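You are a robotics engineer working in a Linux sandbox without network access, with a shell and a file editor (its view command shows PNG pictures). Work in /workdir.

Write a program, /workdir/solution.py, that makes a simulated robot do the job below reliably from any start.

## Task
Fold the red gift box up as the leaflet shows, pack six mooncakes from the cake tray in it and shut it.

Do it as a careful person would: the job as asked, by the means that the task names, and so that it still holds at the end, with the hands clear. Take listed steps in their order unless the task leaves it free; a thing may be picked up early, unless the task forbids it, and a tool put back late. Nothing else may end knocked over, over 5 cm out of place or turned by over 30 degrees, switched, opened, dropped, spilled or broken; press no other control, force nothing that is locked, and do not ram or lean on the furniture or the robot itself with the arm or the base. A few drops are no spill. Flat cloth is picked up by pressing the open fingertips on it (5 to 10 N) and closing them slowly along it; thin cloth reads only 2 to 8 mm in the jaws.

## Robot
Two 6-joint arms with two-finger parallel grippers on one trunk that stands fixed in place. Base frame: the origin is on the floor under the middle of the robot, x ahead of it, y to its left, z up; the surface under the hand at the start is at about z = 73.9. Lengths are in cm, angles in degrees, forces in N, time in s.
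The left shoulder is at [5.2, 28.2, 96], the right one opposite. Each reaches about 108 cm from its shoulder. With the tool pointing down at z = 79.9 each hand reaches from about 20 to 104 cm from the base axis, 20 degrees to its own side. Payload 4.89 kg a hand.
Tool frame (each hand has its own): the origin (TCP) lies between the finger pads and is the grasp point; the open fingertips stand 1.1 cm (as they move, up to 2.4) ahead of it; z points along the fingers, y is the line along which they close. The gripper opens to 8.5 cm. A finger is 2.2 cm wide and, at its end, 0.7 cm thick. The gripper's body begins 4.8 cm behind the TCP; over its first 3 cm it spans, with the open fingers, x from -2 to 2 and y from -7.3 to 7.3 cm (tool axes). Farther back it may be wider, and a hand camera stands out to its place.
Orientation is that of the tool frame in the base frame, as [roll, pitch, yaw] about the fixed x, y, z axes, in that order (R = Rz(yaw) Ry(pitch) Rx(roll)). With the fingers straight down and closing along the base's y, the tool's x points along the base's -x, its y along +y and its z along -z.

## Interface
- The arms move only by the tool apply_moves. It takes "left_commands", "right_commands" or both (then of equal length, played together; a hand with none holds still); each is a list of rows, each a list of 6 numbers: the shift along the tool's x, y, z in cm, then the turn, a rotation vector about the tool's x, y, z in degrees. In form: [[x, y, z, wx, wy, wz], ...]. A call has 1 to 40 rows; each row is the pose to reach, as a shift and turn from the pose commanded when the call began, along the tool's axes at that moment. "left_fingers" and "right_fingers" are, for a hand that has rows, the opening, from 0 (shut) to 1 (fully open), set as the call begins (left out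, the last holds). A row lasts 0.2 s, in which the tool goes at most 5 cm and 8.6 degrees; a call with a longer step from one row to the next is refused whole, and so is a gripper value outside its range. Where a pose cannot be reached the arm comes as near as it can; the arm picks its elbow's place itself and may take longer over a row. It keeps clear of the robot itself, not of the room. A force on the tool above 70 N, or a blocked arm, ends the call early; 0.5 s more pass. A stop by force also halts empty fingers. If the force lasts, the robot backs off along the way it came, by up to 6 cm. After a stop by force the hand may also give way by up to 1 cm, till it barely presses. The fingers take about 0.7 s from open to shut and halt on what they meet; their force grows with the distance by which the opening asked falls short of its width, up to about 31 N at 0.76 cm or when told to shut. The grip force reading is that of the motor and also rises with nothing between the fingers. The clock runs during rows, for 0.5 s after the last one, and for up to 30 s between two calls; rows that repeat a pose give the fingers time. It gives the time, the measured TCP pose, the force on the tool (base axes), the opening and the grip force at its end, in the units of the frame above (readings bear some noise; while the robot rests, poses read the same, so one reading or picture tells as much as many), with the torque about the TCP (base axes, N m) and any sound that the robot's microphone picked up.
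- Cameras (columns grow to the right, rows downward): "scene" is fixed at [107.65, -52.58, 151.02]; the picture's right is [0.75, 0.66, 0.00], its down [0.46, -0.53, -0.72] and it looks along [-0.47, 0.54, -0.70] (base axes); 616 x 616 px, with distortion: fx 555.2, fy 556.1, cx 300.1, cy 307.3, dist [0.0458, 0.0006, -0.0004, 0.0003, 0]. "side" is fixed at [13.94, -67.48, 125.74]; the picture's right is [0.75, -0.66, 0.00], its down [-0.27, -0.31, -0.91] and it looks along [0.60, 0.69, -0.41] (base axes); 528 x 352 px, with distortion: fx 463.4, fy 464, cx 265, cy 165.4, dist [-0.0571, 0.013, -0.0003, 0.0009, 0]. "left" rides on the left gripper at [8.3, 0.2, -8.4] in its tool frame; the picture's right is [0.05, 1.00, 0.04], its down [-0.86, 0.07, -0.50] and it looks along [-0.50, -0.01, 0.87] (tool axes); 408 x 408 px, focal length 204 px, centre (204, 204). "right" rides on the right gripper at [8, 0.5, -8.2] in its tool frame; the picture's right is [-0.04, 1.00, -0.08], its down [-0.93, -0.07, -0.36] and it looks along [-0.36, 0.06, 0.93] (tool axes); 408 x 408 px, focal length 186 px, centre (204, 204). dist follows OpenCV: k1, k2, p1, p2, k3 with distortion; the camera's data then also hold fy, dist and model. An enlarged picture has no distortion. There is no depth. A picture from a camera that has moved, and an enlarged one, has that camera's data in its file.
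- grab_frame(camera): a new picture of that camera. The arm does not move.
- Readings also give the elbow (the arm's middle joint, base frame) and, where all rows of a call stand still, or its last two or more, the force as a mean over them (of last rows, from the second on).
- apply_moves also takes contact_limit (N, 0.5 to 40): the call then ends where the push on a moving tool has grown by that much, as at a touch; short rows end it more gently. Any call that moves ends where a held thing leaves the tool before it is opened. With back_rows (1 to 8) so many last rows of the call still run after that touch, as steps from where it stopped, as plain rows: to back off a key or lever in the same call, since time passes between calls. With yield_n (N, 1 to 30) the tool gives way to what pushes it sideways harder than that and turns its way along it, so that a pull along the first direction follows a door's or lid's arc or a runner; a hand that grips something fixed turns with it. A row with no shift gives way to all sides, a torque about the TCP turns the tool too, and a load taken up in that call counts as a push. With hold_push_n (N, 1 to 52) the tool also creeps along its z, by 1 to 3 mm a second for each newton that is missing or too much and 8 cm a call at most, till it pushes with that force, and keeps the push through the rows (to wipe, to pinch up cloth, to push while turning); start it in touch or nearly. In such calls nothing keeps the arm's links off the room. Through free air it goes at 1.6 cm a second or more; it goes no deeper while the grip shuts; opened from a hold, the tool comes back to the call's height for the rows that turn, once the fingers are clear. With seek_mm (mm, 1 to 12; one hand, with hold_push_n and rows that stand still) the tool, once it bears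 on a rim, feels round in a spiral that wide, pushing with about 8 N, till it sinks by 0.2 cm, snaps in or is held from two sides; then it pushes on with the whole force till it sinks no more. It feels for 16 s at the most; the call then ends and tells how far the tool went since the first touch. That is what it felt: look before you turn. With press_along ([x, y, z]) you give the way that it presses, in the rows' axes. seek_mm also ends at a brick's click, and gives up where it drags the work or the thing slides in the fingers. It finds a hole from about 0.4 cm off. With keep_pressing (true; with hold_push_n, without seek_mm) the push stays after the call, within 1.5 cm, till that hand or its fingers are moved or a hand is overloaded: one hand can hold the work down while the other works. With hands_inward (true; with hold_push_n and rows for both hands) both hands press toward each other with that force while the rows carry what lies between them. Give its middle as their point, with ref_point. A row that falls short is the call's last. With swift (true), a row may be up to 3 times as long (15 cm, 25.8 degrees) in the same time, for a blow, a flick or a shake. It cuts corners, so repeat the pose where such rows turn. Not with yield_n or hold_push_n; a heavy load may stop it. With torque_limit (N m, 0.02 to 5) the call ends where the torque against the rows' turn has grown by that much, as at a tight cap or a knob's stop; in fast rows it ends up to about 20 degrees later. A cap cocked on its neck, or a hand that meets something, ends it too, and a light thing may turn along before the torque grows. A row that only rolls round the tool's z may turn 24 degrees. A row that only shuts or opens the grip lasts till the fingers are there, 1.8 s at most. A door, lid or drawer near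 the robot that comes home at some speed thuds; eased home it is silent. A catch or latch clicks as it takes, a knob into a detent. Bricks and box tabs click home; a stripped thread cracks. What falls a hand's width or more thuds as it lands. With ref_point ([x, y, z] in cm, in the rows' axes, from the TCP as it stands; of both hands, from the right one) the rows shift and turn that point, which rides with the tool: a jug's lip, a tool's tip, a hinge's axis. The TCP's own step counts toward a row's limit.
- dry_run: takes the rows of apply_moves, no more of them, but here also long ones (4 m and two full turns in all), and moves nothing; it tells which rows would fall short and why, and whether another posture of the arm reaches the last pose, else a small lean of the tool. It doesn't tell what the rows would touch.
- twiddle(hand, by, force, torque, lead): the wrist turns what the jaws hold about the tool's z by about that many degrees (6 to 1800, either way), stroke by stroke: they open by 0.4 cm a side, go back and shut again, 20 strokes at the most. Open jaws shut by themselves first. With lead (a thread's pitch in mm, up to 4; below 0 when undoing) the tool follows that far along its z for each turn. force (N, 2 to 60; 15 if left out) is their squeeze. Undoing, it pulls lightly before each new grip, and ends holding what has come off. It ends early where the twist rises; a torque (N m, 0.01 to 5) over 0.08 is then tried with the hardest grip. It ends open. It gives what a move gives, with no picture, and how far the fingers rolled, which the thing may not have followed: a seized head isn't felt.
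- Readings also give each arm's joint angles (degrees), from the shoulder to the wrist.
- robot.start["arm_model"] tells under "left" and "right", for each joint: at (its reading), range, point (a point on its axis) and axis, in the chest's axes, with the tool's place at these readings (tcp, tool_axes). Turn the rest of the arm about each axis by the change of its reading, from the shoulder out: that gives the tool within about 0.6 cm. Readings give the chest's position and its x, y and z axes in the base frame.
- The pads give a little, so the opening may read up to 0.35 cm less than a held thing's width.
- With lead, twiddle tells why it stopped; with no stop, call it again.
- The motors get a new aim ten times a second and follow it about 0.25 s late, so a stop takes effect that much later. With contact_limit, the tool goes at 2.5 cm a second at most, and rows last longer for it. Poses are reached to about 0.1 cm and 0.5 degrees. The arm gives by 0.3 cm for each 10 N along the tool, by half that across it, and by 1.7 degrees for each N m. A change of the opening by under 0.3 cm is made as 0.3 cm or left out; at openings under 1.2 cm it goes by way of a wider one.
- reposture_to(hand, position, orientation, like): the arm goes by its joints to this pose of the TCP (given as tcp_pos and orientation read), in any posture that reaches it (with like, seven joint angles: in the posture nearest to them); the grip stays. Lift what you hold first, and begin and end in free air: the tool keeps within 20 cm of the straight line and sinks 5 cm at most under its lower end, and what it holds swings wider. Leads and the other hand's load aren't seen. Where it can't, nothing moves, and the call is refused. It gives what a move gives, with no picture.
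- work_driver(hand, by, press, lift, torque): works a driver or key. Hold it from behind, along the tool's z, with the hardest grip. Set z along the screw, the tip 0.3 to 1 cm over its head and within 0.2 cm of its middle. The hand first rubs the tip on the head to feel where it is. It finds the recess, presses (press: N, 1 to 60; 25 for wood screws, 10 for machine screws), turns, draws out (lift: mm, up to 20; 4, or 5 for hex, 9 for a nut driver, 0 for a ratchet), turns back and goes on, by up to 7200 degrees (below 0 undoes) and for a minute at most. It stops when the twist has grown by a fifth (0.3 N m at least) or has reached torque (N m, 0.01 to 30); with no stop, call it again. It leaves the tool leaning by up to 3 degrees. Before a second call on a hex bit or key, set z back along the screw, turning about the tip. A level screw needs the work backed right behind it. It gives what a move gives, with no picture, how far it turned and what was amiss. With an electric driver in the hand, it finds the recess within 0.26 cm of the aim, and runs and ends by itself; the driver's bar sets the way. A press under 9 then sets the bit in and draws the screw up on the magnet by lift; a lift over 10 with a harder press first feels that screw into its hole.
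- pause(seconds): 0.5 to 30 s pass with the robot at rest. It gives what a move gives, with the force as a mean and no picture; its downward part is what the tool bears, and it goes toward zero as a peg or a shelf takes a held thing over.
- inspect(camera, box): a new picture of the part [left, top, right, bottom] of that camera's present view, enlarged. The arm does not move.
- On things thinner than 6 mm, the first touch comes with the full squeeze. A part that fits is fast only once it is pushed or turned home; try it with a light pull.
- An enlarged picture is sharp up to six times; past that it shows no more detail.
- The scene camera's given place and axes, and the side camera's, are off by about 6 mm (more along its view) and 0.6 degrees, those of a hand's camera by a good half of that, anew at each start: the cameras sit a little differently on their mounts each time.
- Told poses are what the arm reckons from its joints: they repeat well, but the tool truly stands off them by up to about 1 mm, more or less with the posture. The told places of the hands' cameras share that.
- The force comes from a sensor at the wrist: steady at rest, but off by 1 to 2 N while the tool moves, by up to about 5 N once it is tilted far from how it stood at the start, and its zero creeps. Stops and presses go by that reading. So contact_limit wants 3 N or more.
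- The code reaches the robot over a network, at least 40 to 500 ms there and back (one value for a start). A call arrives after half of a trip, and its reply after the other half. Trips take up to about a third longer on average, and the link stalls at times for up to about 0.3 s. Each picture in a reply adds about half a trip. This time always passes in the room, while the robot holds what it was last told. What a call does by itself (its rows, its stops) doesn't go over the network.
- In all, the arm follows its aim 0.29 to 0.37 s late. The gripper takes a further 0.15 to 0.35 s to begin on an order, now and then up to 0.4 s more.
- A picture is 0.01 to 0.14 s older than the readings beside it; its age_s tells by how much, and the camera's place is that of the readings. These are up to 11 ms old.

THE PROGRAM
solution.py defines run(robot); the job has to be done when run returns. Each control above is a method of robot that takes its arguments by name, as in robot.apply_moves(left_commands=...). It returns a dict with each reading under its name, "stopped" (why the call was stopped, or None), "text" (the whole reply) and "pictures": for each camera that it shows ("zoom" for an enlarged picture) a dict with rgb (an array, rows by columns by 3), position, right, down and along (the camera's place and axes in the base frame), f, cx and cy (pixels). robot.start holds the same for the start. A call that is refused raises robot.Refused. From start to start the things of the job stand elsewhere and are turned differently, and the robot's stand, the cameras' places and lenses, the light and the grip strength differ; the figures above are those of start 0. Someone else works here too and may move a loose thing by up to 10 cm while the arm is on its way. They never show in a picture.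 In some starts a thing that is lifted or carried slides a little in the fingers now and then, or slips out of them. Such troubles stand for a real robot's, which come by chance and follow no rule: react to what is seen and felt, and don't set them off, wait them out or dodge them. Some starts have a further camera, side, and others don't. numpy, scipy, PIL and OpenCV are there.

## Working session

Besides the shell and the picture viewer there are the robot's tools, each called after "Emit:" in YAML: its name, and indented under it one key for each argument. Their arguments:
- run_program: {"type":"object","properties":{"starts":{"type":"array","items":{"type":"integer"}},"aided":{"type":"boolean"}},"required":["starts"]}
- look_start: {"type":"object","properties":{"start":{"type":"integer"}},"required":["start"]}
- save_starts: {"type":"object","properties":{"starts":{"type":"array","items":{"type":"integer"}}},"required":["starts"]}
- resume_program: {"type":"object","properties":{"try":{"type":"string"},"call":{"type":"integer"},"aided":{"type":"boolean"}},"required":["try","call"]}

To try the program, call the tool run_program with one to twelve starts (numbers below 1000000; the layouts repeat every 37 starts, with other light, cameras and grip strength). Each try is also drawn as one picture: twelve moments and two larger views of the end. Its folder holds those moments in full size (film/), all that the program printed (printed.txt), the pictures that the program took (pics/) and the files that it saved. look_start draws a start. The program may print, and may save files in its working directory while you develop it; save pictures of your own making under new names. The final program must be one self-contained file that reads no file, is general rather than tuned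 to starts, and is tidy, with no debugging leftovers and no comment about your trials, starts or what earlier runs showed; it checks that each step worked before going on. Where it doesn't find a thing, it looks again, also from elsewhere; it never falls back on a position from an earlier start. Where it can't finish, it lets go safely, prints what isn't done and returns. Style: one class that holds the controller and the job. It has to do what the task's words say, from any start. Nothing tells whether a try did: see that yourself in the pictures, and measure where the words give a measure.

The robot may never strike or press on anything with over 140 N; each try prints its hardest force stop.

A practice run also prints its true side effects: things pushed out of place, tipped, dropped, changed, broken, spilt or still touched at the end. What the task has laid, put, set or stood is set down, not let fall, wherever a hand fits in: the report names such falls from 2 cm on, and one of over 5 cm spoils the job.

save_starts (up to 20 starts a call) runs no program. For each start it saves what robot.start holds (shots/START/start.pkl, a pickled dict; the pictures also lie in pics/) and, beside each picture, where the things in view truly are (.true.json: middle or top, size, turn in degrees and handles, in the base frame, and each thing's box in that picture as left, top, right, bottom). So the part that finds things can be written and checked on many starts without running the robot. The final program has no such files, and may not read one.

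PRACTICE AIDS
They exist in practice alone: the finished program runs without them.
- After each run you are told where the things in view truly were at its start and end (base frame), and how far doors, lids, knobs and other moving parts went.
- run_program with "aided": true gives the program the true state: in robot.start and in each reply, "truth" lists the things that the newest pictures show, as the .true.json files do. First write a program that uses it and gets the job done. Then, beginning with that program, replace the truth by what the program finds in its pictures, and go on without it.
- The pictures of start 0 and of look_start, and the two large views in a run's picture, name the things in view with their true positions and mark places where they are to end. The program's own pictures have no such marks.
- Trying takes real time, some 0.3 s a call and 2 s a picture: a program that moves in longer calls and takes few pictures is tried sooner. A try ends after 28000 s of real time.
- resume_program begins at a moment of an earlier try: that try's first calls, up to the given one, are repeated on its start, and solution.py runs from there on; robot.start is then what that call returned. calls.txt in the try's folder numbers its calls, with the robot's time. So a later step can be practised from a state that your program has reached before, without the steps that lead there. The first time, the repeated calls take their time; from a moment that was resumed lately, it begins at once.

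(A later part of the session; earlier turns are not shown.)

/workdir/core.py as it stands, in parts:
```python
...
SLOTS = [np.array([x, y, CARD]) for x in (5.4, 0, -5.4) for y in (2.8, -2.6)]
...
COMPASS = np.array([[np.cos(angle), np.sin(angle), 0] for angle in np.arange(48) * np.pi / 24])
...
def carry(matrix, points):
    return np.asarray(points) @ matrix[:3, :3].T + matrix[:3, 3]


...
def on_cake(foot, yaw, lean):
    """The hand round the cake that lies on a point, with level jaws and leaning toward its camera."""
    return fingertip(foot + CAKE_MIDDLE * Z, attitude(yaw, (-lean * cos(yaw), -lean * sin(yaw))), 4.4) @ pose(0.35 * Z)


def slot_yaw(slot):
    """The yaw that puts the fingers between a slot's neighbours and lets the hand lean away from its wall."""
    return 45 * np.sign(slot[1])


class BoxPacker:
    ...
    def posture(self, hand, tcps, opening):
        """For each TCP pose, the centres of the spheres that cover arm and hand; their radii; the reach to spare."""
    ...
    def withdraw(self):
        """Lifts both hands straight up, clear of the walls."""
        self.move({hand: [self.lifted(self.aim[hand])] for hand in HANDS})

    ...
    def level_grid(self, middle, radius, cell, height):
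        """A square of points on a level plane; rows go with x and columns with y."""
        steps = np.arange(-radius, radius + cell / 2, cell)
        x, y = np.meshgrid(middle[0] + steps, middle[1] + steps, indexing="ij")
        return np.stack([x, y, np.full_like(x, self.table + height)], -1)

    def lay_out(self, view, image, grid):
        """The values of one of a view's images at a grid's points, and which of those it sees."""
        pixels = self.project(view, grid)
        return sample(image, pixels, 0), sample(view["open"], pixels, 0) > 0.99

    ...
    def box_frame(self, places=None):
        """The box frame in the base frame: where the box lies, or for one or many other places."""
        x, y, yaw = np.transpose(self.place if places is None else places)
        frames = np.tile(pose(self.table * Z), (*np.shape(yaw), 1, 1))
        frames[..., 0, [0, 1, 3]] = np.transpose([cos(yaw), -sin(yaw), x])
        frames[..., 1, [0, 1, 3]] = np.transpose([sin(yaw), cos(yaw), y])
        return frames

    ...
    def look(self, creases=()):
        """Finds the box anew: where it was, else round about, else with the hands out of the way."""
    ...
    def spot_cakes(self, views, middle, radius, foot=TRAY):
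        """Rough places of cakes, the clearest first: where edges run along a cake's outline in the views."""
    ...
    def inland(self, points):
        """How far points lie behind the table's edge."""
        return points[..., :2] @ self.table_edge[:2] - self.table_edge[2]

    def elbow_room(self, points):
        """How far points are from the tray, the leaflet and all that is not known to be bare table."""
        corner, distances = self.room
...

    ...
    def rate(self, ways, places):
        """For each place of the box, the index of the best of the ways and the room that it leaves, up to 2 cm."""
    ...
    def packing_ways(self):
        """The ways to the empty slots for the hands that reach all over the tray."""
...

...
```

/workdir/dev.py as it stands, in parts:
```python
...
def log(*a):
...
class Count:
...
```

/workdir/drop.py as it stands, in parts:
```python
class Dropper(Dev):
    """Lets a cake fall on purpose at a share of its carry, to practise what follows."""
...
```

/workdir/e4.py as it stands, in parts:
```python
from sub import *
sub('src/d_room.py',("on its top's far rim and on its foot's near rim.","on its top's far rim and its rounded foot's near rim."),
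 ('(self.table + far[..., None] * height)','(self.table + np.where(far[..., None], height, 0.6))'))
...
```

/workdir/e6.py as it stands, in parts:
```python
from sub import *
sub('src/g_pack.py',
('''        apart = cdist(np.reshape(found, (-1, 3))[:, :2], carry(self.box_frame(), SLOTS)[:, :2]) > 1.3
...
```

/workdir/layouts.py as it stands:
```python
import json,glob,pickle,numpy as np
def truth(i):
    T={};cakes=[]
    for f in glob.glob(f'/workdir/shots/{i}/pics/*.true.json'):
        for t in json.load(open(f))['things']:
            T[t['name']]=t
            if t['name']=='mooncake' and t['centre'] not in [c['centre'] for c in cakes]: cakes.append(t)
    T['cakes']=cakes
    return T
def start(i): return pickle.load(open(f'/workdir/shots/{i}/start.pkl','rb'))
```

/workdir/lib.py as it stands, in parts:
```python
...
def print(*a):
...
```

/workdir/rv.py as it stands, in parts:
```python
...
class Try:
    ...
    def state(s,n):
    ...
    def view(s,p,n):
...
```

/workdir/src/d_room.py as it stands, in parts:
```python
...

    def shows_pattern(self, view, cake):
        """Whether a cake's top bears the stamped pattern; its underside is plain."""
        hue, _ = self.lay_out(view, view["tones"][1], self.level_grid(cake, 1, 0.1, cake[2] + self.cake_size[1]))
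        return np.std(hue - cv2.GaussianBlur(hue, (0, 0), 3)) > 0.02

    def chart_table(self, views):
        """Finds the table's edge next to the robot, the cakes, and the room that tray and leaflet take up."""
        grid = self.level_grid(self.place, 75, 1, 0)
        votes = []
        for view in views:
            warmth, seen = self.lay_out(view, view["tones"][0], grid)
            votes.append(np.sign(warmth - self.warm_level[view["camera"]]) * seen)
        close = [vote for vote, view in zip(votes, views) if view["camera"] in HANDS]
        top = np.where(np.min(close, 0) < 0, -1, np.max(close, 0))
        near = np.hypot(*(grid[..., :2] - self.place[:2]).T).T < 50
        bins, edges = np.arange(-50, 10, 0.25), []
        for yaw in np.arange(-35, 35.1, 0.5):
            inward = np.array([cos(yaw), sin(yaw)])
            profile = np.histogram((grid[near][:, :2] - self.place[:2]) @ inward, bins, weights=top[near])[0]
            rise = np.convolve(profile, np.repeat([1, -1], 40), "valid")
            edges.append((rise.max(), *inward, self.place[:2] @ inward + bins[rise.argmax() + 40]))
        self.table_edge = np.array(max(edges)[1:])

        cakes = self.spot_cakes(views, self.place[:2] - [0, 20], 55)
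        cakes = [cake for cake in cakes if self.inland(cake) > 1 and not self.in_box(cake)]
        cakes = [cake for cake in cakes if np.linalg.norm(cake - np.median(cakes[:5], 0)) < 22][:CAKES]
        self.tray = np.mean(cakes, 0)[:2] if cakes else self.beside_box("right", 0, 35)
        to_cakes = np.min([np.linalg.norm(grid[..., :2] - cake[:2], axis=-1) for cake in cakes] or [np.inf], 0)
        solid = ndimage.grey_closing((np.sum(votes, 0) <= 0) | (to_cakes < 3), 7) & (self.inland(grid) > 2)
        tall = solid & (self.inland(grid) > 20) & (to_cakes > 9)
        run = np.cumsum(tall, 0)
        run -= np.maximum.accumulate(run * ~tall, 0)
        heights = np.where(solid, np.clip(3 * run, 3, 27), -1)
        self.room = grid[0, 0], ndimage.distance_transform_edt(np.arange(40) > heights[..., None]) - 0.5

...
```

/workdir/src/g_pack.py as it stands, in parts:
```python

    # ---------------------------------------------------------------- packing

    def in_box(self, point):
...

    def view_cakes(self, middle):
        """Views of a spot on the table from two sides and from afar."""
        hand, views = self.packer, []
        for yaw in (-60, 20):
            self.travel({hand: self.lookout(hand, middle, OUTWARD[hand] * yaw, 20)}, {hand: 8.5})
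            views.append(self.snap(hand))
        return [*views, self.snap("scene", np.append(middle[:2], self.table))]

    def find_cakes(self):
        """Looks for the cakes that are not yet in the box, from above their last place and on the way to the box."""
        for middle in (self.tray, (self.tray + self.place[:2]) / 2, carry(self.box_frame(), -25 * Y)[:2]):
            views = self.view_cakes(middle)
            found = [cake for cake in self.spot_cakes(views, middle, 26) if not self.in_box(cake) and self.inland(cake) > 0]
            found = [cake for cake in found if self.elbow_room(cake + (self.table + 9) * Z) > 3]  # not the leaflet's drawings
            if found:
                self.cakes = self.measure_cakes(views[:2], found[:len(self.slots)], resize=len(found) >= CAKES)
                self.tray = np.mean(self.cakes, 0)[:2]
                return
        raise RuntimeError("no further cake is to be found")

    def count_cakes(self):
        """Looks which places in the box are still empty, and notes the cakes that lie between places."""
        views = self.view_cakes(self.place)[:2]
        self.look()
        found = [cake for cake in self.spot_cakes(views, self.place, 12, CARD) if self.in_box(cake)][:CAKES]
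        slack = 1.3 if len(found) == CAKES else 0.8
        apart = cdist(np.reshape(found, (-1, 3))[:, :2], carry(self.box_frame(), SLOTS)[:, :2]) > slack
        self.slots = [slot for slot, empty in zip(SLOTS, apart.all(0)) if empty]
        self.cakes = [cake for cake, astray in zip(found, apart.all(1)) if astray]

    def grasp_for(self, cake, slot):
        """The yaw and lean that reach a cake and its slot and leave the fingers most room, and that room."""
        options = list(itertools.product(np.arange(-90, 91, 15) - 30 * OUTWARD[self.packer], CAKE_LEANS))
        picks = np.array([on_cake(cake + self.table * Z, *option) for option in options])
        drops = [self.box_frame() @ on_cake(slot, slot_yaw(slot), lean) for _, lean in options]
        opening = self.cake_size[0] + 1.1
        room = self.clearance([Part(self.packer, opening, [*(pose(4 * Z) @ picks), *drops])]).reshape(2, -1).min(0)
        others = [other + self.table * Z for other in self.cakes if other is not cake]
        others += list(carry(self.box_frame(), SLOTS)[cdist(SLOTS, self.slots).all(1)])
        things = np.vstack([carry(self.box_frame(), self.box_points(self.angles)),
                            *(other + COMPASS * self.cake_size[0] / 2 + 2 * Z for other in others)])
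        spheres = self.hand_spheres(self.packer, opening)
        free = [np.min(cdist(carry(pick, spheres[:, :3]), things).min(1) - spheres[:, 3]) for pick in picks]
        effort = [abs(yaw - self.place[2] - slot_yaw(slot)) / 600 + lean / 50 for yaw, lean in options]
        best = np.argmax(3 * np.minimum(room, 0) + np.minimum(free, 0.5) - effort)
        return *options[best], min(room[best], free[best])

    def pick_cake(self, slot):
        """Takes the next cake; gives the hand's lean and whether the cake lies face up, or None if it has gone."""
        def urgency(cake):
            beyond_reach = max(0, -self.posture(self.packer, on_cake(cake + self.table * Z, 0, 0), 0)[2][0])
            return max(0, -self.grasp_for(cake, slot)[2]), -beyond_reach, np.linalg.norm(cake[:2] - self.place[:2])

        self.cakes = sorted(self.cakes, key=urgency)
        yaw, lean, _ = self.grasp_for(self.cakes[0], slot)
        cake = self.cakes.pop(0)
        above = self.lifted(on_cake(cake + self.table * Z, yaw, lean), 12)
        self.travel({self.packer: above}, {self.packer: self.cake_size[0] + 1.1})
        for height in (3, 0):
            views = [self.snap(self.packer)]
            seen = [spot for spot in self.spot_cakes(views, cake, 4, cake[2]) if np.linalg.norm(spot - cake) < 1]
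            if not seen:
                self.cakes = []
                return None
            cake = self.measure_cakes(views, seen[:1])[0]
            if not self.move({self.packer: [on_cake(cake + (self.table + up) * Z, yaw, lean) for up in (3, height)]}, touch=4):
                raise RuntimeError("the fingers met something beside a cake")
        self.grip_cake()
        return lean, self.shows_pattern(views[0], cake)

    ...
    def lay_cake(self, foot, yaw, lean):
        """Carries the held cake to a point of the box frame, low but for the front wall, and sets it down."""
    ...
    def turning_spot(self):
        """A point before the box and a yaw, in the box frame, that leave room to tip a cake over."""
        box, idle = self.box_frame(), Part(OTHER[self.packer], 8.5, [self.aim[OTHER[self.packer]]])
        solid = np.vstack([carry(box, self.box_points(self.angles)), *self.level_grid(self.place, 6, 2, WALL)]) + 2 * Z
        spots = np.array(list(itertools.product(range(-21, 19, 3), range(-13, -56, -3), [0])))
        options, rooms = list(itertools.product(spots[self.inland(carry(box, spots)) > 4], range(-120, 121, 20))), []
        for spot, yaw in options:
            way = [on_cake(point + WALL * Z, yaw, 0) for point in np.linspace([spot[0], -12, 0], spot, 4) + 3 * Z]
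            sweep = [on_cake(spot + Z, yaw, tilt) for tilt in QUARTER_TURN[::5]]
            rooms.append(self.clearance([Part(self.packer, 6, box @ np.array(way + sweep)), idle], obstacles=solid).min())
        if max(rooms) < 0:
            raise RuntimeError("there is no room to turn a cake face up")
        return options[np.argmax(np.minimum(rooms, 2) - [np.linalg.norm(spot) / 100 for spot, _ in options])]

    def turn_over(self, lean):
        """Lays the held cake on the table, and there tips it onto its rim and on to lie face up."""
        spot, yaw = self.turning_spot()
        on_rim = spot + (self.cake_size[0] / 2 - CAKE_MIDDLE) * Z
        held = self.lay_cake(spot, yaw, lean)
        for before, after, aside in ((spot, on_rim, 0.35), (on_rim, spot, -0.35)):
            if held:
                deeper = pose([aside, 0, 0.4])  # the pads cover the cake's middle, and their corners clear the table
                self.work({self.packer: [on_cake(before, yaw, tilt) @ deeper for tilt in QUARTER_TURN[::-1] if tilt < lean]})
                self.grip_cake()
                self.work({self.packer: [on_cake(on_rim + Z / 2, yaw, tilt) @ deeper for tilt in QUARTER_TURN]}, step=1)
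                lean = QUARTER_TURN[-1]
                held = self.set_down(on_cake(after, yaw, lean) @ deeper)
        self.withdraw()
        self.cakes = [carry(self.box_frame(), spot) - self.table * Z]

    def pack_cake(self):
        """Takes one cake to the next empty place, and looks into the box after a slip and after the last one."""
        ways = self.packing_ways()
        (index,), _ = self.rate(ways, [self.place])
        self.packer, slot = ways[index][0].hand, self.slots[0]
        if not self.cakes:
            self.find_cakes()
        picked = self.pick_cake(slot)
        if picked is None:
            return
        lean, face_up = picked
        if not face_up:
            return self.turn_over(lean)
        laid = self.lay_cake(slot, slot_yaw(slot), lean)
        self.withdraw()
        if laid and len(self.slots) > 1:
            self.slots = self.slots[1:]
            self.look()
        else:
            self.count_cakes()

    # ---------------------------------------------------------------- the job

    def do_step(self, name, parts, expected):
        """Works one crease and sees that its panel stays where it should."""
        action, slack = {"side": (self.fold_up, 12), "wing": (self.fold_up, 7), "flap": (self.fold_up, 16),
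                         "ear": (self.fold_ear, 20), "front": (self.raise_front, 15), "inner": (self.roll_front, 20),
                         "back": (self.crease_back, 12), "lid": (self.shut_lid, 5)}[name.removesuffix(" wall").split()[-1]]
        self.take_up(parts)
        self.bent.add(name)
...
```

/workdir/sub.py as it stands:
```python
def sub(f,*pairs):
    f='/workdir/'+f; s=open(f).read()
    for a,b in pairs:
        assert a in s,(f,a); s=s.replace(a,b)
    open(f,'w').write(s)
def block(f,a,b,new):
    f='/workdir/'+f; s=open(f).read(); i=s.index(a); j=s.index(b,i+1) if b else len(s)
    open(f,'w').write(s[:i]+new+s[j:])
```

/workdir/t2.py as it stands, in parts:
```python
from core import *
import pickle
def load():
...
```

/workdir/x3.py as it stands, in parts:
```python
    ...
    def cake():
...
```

```bash
cd /workdir && python - <<'E'
from sub import *
sub('src/g_pack.py',
('''        """Looks which places in the box are still empty, and notes the cakes that lie between places."""''',
 '''        """Looks which places in the box are still empty, and notes the cakes that lie where none was laid."""'''),
('''        self.slots = [slot for slot, empty in''','''        apart |= ~self.filled()
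        self.slots = [slot for slot, empty in'''),
('''    def view_cakes(''','''    def filled(self):
        """For each place in the box, whether a cake has been laid there."""
        return cdist(SLOTS, np.reshape(self.slots, (-1, 3))).all(1)

    def view_cakes('''),
("[cdist(SLOTS, self.slots).all(1)]","[self.filled()]"),
('''    def pick_cake(self, slot):
        """Takes the next cake; gives the hand's lean and whether the cake lies face up, or None if it has gone."""
        def urgency(cake):
            beyond_reach = max(0, -self.posture(self.packer, on_cake(cake + self.table * Z, 0, 0), 0)[2][0])
            return max(0, -self.grasp_for(cake, slot)[2]), -beyond_reach, np.linalg.norm(cake[:2] - self.place[:2])

        self.cakes = sorted(self.cakes, key=urgency)
''','''    def order_cakes(self):
        """Puts first the cake that is best taken next, and a place that none of the others lies in the way of."""
        def urgency(cake):
            beyond_reach = max(0, -self.posture(self.packer, on_cake(cake + self.table * Z, 0, 0), 0)[2][0])
            return max(0, -self.grasp_for(cake, self.slots[0])[2]), -beyond_reach, np.linalg.norm(cake[:2] - self.place[:2])

        def crowding(slot):
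            return sum(max(0, 5 - np.linalg.norm((carry(self.box_frame(), slot) - cake)[:2])) for cake in self.cakes[1:])

        self.cakes = sorted(self.cakes, key=urgency)
        self.slots = sorted(self.slots, key=crowding)

    def pick_cake(self, slot):
        """Takes the next cake; gives the hand's lean and whether the cake lies face up, or None if it has gone."""
'''),
('''        if max(rooms) < 0:
            raise RuntimeError("there is no room to turn a cake face up")
        return options[np.argmax(np.minimum(rooms, 2) - [np.linalg.norm(spot) / 100 for spot, _ in options])]
''','''        best = np.argmax(np.minimum(rooms, 2) - [np.linalg.norm(spot) / 100 for spot, _ in options])
        return options[best] if rooms[best] > -0.6 else None
'''),
('that leave room to tip a cake over."""','that leave room to tip a cake over, or None."""'),
('''    def turn_over(self, lean):
        """Lays the held cake on the table, and there tips it onto its rim and on to lie face up."""
        spot, yaw = self.turning_spot()
''','''    def turn_over(self, spot, yaw, lean):
        """Lays the held cake on a spot, and there tips it onto its rim and on to lie face up."""
'''))
block('src/g_pack.py','    def pack_cake','    # ------','''    def pack_cake(self):
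        """Takes one cake to an empty place, and looks into the box after a slip or a setback and after the last one."""
        ways = self.packing_ways()
        (index,), _ = self.rate(ways, [self.place])
        self.packer = ways[index][0].hand
        if self.setbacks and not self.cakes:
            self.count_cakes()
        if not self.cakes:
            self.find_cakes()
        self.order_cakes()
        slot = self.slots[0]
        picked = self.pick_cake(slot)
        if picked is None:
            return
        lean, face_up = picked
        if not face_up:
            if spot := self.turning_spot():
                return self.turn_over(*spot, lean)
            print("There is no room to turn a fallen cake face up; it is packed as it lies.")
        laid = self.lay_cake(slot, slot_yaw(slot), lean)
        if laid:
            del self.slots[0]
        self.withdraw()
        if laid and self.slots:
            self.look()
        else:
            self.count_cakes()

''')
E
cat > r2.py <<'E'
def run(robot):
    s = Dropper(Count(robot)); rng = np.random.default_rng(int(robot.start['pictures']['scene']['rgb'].astype(int).sum()))
    s.drops = [None] * 7
    for k in rng.choice(7, 2, replace=False): s.drops[k] = float(rng.choice([-24, -18, -14, -10, -8, -7, -6, -5, -4, -2, 0, 2]))
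    log('drops', s.drops); s.run()
E
cat drop.py r2.py > tail.py; ./build.sh tail.py; awk 'length>130' src/*.py; cat mock.py | head -40
```

```text
# kinematic mock: checks the control flow, row limits and routes offline
import os,sys,time; os.makedirs('/tmp/mock',exist_ok=True); sys.path.insert(0,'/workdir')
from core import *
from layouts import *
from t2 import load
class Robot:
    class Refused(Exception): pass
    def __init__(s,st): s.start=st; s.r=dict(st); s.n=0; s.t=0; s.T={h:pose(st[h+'_tcp_pos'],Rotation.from_euler('xyz',st[h+'_orientation'],degrees=True).as_matrix()) for h in HANDS}
    def apply_moves(s,**k):
        s.n+=1; s.r=dict(s.r); s.r['stopped']=None; s.r['text']='click'
        for h in HANDS:
            if h+'_commands' in k:
                R=np.array(k[h+'_commands']); assert 1<=len(R)<=40; prev=s.T[h]
                for r in R:
                    T=s.T[h]@pose(r[:3],turn(r[3:])); g=gap(prev,T); assert g[0]<5 and g[1]<8.6,g; prev=T
                s.T[h]=T; s.r[h+'_tcp_pos']=T[:3,3]; s.r[h+'_orientation']=Rotation.from_matrix(T[:3,:3]).as_euler('xyz',degrees=True)
                s.r[h+'_wrist_force']=[0,0,15*(carry(T,2.4*Z)[2]<s.table+.2)]
            if h+'_fingers' in k: s.r[h+'_gripper_width']=max(.6,8.5*k[h+'_fingers']); s.r[h+'_finger_force']=4
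        s.t+=.2*len(R)+.7
        return s.r
for i,q in enumerate(load()):
    if len(sys.argv)>1 and str(i) not in sys.argv[1:]: continue
    p=q; p.robot=Robot(start(i)); p.robot.table=p.table; t=time.time()
    tc=[np.array([*c['centre'][:2],TRAY]) for c in truth(i)['cakes']]
    def survey():
        for yaw, height in ((0, 13), (55, 26), (-55, 26)): p.travel({hand: p.lookout(hand, p.beside_box(hand), yaw, height) for hand in HANDS},dict.fromkeys(HANDS,0))
        p.chart_table([v for c,v in p.overviews.items() if c!='side' and c in p.warm_level])
        p.spot_cakes=lambda v,m,r,f=TRAY:[c for c in tc if np.linalg.norm(c[:2]-m[:2])<r]
        p.measure_cakes=lambda v,c,resize=False:c
    p.survey=survey; p.look=lambda *a,**k:None; p.snap=lambda *a,**k:None
    lay=p.lay_cake
    def lay2(slot,lean):
        j=np.argmin([np.linalg.norm(c[:2]-p.aim[p.packer][:2,3]) for c in tc]); tc[j]=carry(p.box_frame(),slot)-p.table*Z; return lay(slot,lean)
    p.lay_cake=lay2
    def lg():
        import traceback; print(traceback.format_exc()[-900:]); raise SystemExit
    p.let_go=lg
    print(i,end=' ')
    try: p.do_job()
    except SystemExit: pass
```

```bash
cd /workdir && sed -i 's/def lay2(slot,lean)/def lay2(slot,yaw,lean)/; s/return lay(slot,lean)/return lay(slot,yaw,lean)/; s/p.survey=survey;/p.survey=survey; p.shows_pattern=lambda *a:True;/' mock.py && python mock.py 19; python -m py_compile solution.py; tail -5 solution.py
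```

```text
19 ~~~~~~^^
  File "/workdir/core.py", line 1363, in pack_cake
    self.find_cakes()
    ~~~~~~~~~~~~~~~^^
  File "/workdir/core.py", line 1227, in find_cakes
    found = [cake for cake in found if self.elbow_room(cake + (self.table + 9) * Z) > 3]  # not the leaflet's drawings
                                       ~~~~~~~~~~~~~~~^^^^^^^^^^^^^^^^^^^^^^^^^^^^^
  File "/workdir/core.py", line 814, in elbow_room
    return ndimage.map_coordinates(distances, np.moveaxis(points - corner, -1, 0), order=1, mode="nearest")
           ~~~~~~~~~~~~~~~~~~~~~~~^^^^^^^^^^^^^^^^^^^^^^^^^^^^^^^^^^^^^^^^^^^^^^^^^^^^^^^^^^^^^^^^^^^^^^^^^
    raise RuntimeError('input and output rank must be > 0')
RuntimeError: input and output rank must be > 0

147 327 4 | def run(robot):
    s = Dropper(Count(robot)); rng = np.random.default_rng(int(robot.start['pictures']['scene']['rgb'].astype(int).sum()))
    s.drops = [None] * 7
    for k in rng.choice(7, 2, replace=False): s.drops[k] = float(rng.choice([-24, -18, -14, -10, -8, -7, -6, -5, -4, -2, 0, 2]))
    log('drops', s.drops); s.run()
```

```bash
cd /workdir && python - <<'E'
from sub import *
sub('src/g_pack.py',('''            found = [cake for cake in self.spot_cakes(views, middle, 26) if not self.in_box(cake) and self.inland(cake) > 0]
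            found = [cake for cake in found if self.elbow_room(cake + (self.table + 9) * Z) > 3]  # not the leaflet's drawings
''','''            found = list(filter(self.in_the_open, self.spot_cakes(views, middle, 26)))
'''),('''    def filled(self):''','''    def in_the_open(self, cake):
        """Whether a cake lies on the table outside the box, and isn't a drawing on the leaflet."""
        headroom = self.elbow_room(cake + 3 * COMPASS + (self.table + 9) * Z)
        return self.inland(cake) > 0 and not self.in_box(cake) and headroom.min() > 0

    def filled(self):'''))
E
./build.sh tail.py; python mock.py 19; cat > t45.py <<'E'
from rv import *
for d in sorted(glob.glob('runs/05[019]_*')):
    run=d[5:]; log=open(d+'/log.txt').read(); ns=re.findall(r'spot (\d+) \d+\n(?:   cakes.*\n)?   grip',log)
    if len(ns)<3: continue
    p=Try(run).state(int(ns[1])); print(run[9:],np.min([p.elbow_room(c+3*COMPASS+(p.table+9)*Z).min() for c in p.cakes] or [9]).round(1),end=' | ')
E
python t45.py
```

```text
19 216 474 4 | 20 5.8 | 21 5.9 | 22 5.9 | 23 5.9 | 25 -0.3 | 26 1.4 | 27 5.9 | 28 5.8 | 30 5.5 | 31 -0.5 | 39 9 | 42 5.9 | 45 5.9 | 58 5.9 | 59 5.9 | 61 5.9 | 63 5.9 | 64 5.9 | 66 -0.5 | 68 5.9 | 1068 5.9 | 
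```

```bash
cd /workdir && cat > t46.py <<'E'
from rv import *
from multiprocessing import Pool
def f(d):
    run=d[5:]; log=open(d+'/log.txt').read(); ns=re.findall(r'spot (\d+) \d+\n(?:   cakes.*\n)?   grip',log)
    if len(ns)<3: return ''
    T=Try(run); n=int(re.findall(r'  lid .*\n   spot (\d+)',log)[0]); p=T.state(n); q=T.state(int(ns[1]))
    ks=[k for k in sorted(T.V) if k<=n][-3:]; V=[T.view(p,k) for k in ks]
    out=[]
    for c in p.spot_cakes(V,p.tray,45):
        r=[]
        for v in V:
            red,seen=p.lay_out(v,v['red'],p.level_grid(c,1,0.1,c[2]+2.6)); t,cd=p.card_red[v['camera']]
            r+=list(((red-t)/(cd-t))[seen])
        out.append(f"{np.median(r):.2f}"+('' if np.linalg.norm(c[:2]-q.tray)<12 else f"(F{np.linalg.norm(c[:2]-q.tray):.0f},{p.elbow_room(c+3*COMPASS+(p.table+9)*Z).min():.0f})"))
    return run[9:]+' '+' '.join(out)+'\n'
print(''.join(Pool(4).map(f,sorted(glob.glob('runs/05[019]_*')))))
E
OMP_NUM_THREADS=1 python t46.py
```

```text
20 0.33 0.33 0.34 0.33 0.33 0.34 1.28(F40,-0) 1.28(F44,-0) 1.39(F30,17)
21 0.21 0.21 0.22 0.21 0.22 0.22 1.43(F24,10) 1.46(F27,14)
22 0.09 0.10 0.09 0.08 0.10 0.09 1.25(F33,-0) 1.19(F45,18) 1.20(F58,-0) 1.06(F52,34) 1.44(F29,15) 1.24(F37,-0)
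23 0.17 0.20 0.19 0.18 0.20 0.20 1.26(F42,-0) 1.24(F23,10) 1.20(F36,24) 1.30(F24,14) 1.26(F46,-0) 1.25(F60,-0)
25 -0.13 -0.11 -0.11 -0.11 -0.11 -0.12 1.11(F40,11)
26 -0.01 -0.02 -0.01 -0.01 -0.01 -0.02 1.52(F31,18) 1.12(F43,6) 1.39(F38,25)
27 0.23 0.23 0.25 0.24 0.23 0.23
28 -0.03 -0.05 -0.07 -0.06 0.01 0.01 2.12(F24,10) 0.79(F45,18) 2.31(F40,19) -0.16(F43,1)
30 -0.45 -0.43 -0.40 -0.41 -0.41 -0.41 2.12(F53,-0) 1.98(F59,-0)
31 0.38 0.40 0.39 0.40 0.41 0.37 1.92(F46,24)
39 0.05 0.05 0.02 0.03 0.04 0.05 1.12(F20,10) 1.30(F26,17) 1.21(F37,-0)
42 0.12 0.11 0.11 0.15 0.12 0.13 0.97(F33,23)
45 -0.00 -0.01 -0.01 0.00 -0.01 0.00 1.28(F44,23)
58 0.29 0.30 0.29 0.26 0.27 0.30
59 0.22 0.23 0.23 0.22 0.23 0.23 1.31(F34,19) 0.87(F53,-0) 0.88(F33,-0)
61 0.08 0.06 0.07 0.07 0.08 0.08 1.02(F53,-0) 1.00(F41,-0)
63 -0.04 -0.03 -0.04 -0.03 -0.03 0.98(F48,-0) -0.02
64 0.22 0.24 0.22 0.22 0.23 0.23 1.33(F34,-0)
66 0.40 0.38 0.39 0.39 0.39 0.38 1.23(F34,19) 1.35(F32,16)
68 0.24 0.24 0.24 0.23 0.25 0.24 1.04(F39,-0)
1068 0.10 0.09 0.10 0.11 0.11 0.12 1.56(F40,-0)
```

```bash
cd /workdir && python - <<'E'
from sub import *
sub('src/g_pack.py',('''            found = list(filter(self.in_the_open, self.spot_cakes(views, middle, 26)))
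''','''            found = [cake for cake in self.spot_cakes(views, middle, 26)
                     if not self.in_box(cake) and self.inland(cake) > 0 and not self.looks_red(views, cake)]
'''))
block('src/g_pack.py','    def in_the_open','    def filled','')
block('src/d_room.py','    def shows_pattern','    def chart_table','''    def cake_top(self, cake):
        return self.level_grid(cake, 1, 0.1, cake[2] + self.cake_size[1])

    def looks_red(self, views, cake):
        """Whether what seems a cake is nearly as red as the card, and so a part of the box or a drawing of it."""
        votes = 0
        for view in views:
            red, seen = self.lay_out(view, view["red"], self.cake_top(cake))
            votes += np.sum(np.sign(red - np.dot([0.3, 0.7], self.card_red[view["camera"]])) * seen)
        return votes > 0

    def shows_pattern(self, view, cake):
        """Whether a cake's top bears the stamped pattern; its underside is plain."""
        hue, _ = self.lay_out(view, view["tones"][1], self.cake_top(cake))
        return np.std(hue - cv2.GaussianBlur(hue, (0, 0), 3)) > 0.02

''')
E
./build.sh tail.py; python mock.py 19 2>&1 | tail -3;  sed -i 's/p.shows_pattern=lambda \*a:True;/p.shows_pattern=lambda *a:True; p.looks_red=lambda *a:False;/' mock.py; python mock.py 19; sed -i 's/^        out.append(f"{np.median(r):.2f}"+/        out.append(f"{int(p.looks_red(V,c))}"+/' t46.py; OMP_NUM_THREADS=1 python t46.py | cut -c1-50 | paste - - -; awk 'length>130' src/*.py
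```

```text
    red, seen = self.lay_out(view, view["red"], self.cake_top(cake))
                                   ~~~~^^^^^^^
TypeError: 'NoneType' object is not subscriptable
19 216 474 4 | 20 0 0 0 0 0 0 1(F40,-0) 1(F44,-0) 1(F30,17)	21 0 0 0 0 0 0 1(F24,10) 1(F27,14)	22 0 0 0 0 0 0 1(F33,-0) 1(F45,18) 1(F58,-0) 1(F52
23 0 0 0 0 0 0 1(F42,-0) 1(F23,10) 1(F36,24) 1(F24	25 0 0 0 0 0 0 1(F40,11)	26 0 0 0 0 0 0 1(F31,18) 1(F43,6) 1(F38,25)
27 0 0 0 0 0 0	28 0 0 0 0 0 0 1(F24,10) 1(F45,18) 1(F40,19) 0(F43	30 0 0 0 0 0 0 1(F53,-0) 1(F59,-0)
31 0 0 0 0 0 0 1(F46,24)	39 0 0 0 0 0 0 1(F20,10) 1(F26,17) 1(F37,-0)	42 0 0 0 0 0 0 1(F33,23)
45 0 0 0 0 0 0 1(F44,23)	58 0 0 0 0 0 0	59 0 0 0 0 0 0 1(F34,19) 1(F53,-0) 1(F33,-0)
61 0 0 0 0 0 0 1(F53,-0) 1(F41,-0)	63 0 0 0 0 0 1(F48,-0) 0	64 0 0 0 0 0 0 1(F34,-0)
66 0 0 0 0 0 0 1(F34,19) 1(F32,16)	68 0 0 0 0 0 0 1(F39,-0)	1068 0 0 0 0 0 0 1(F40,-0)
		
```

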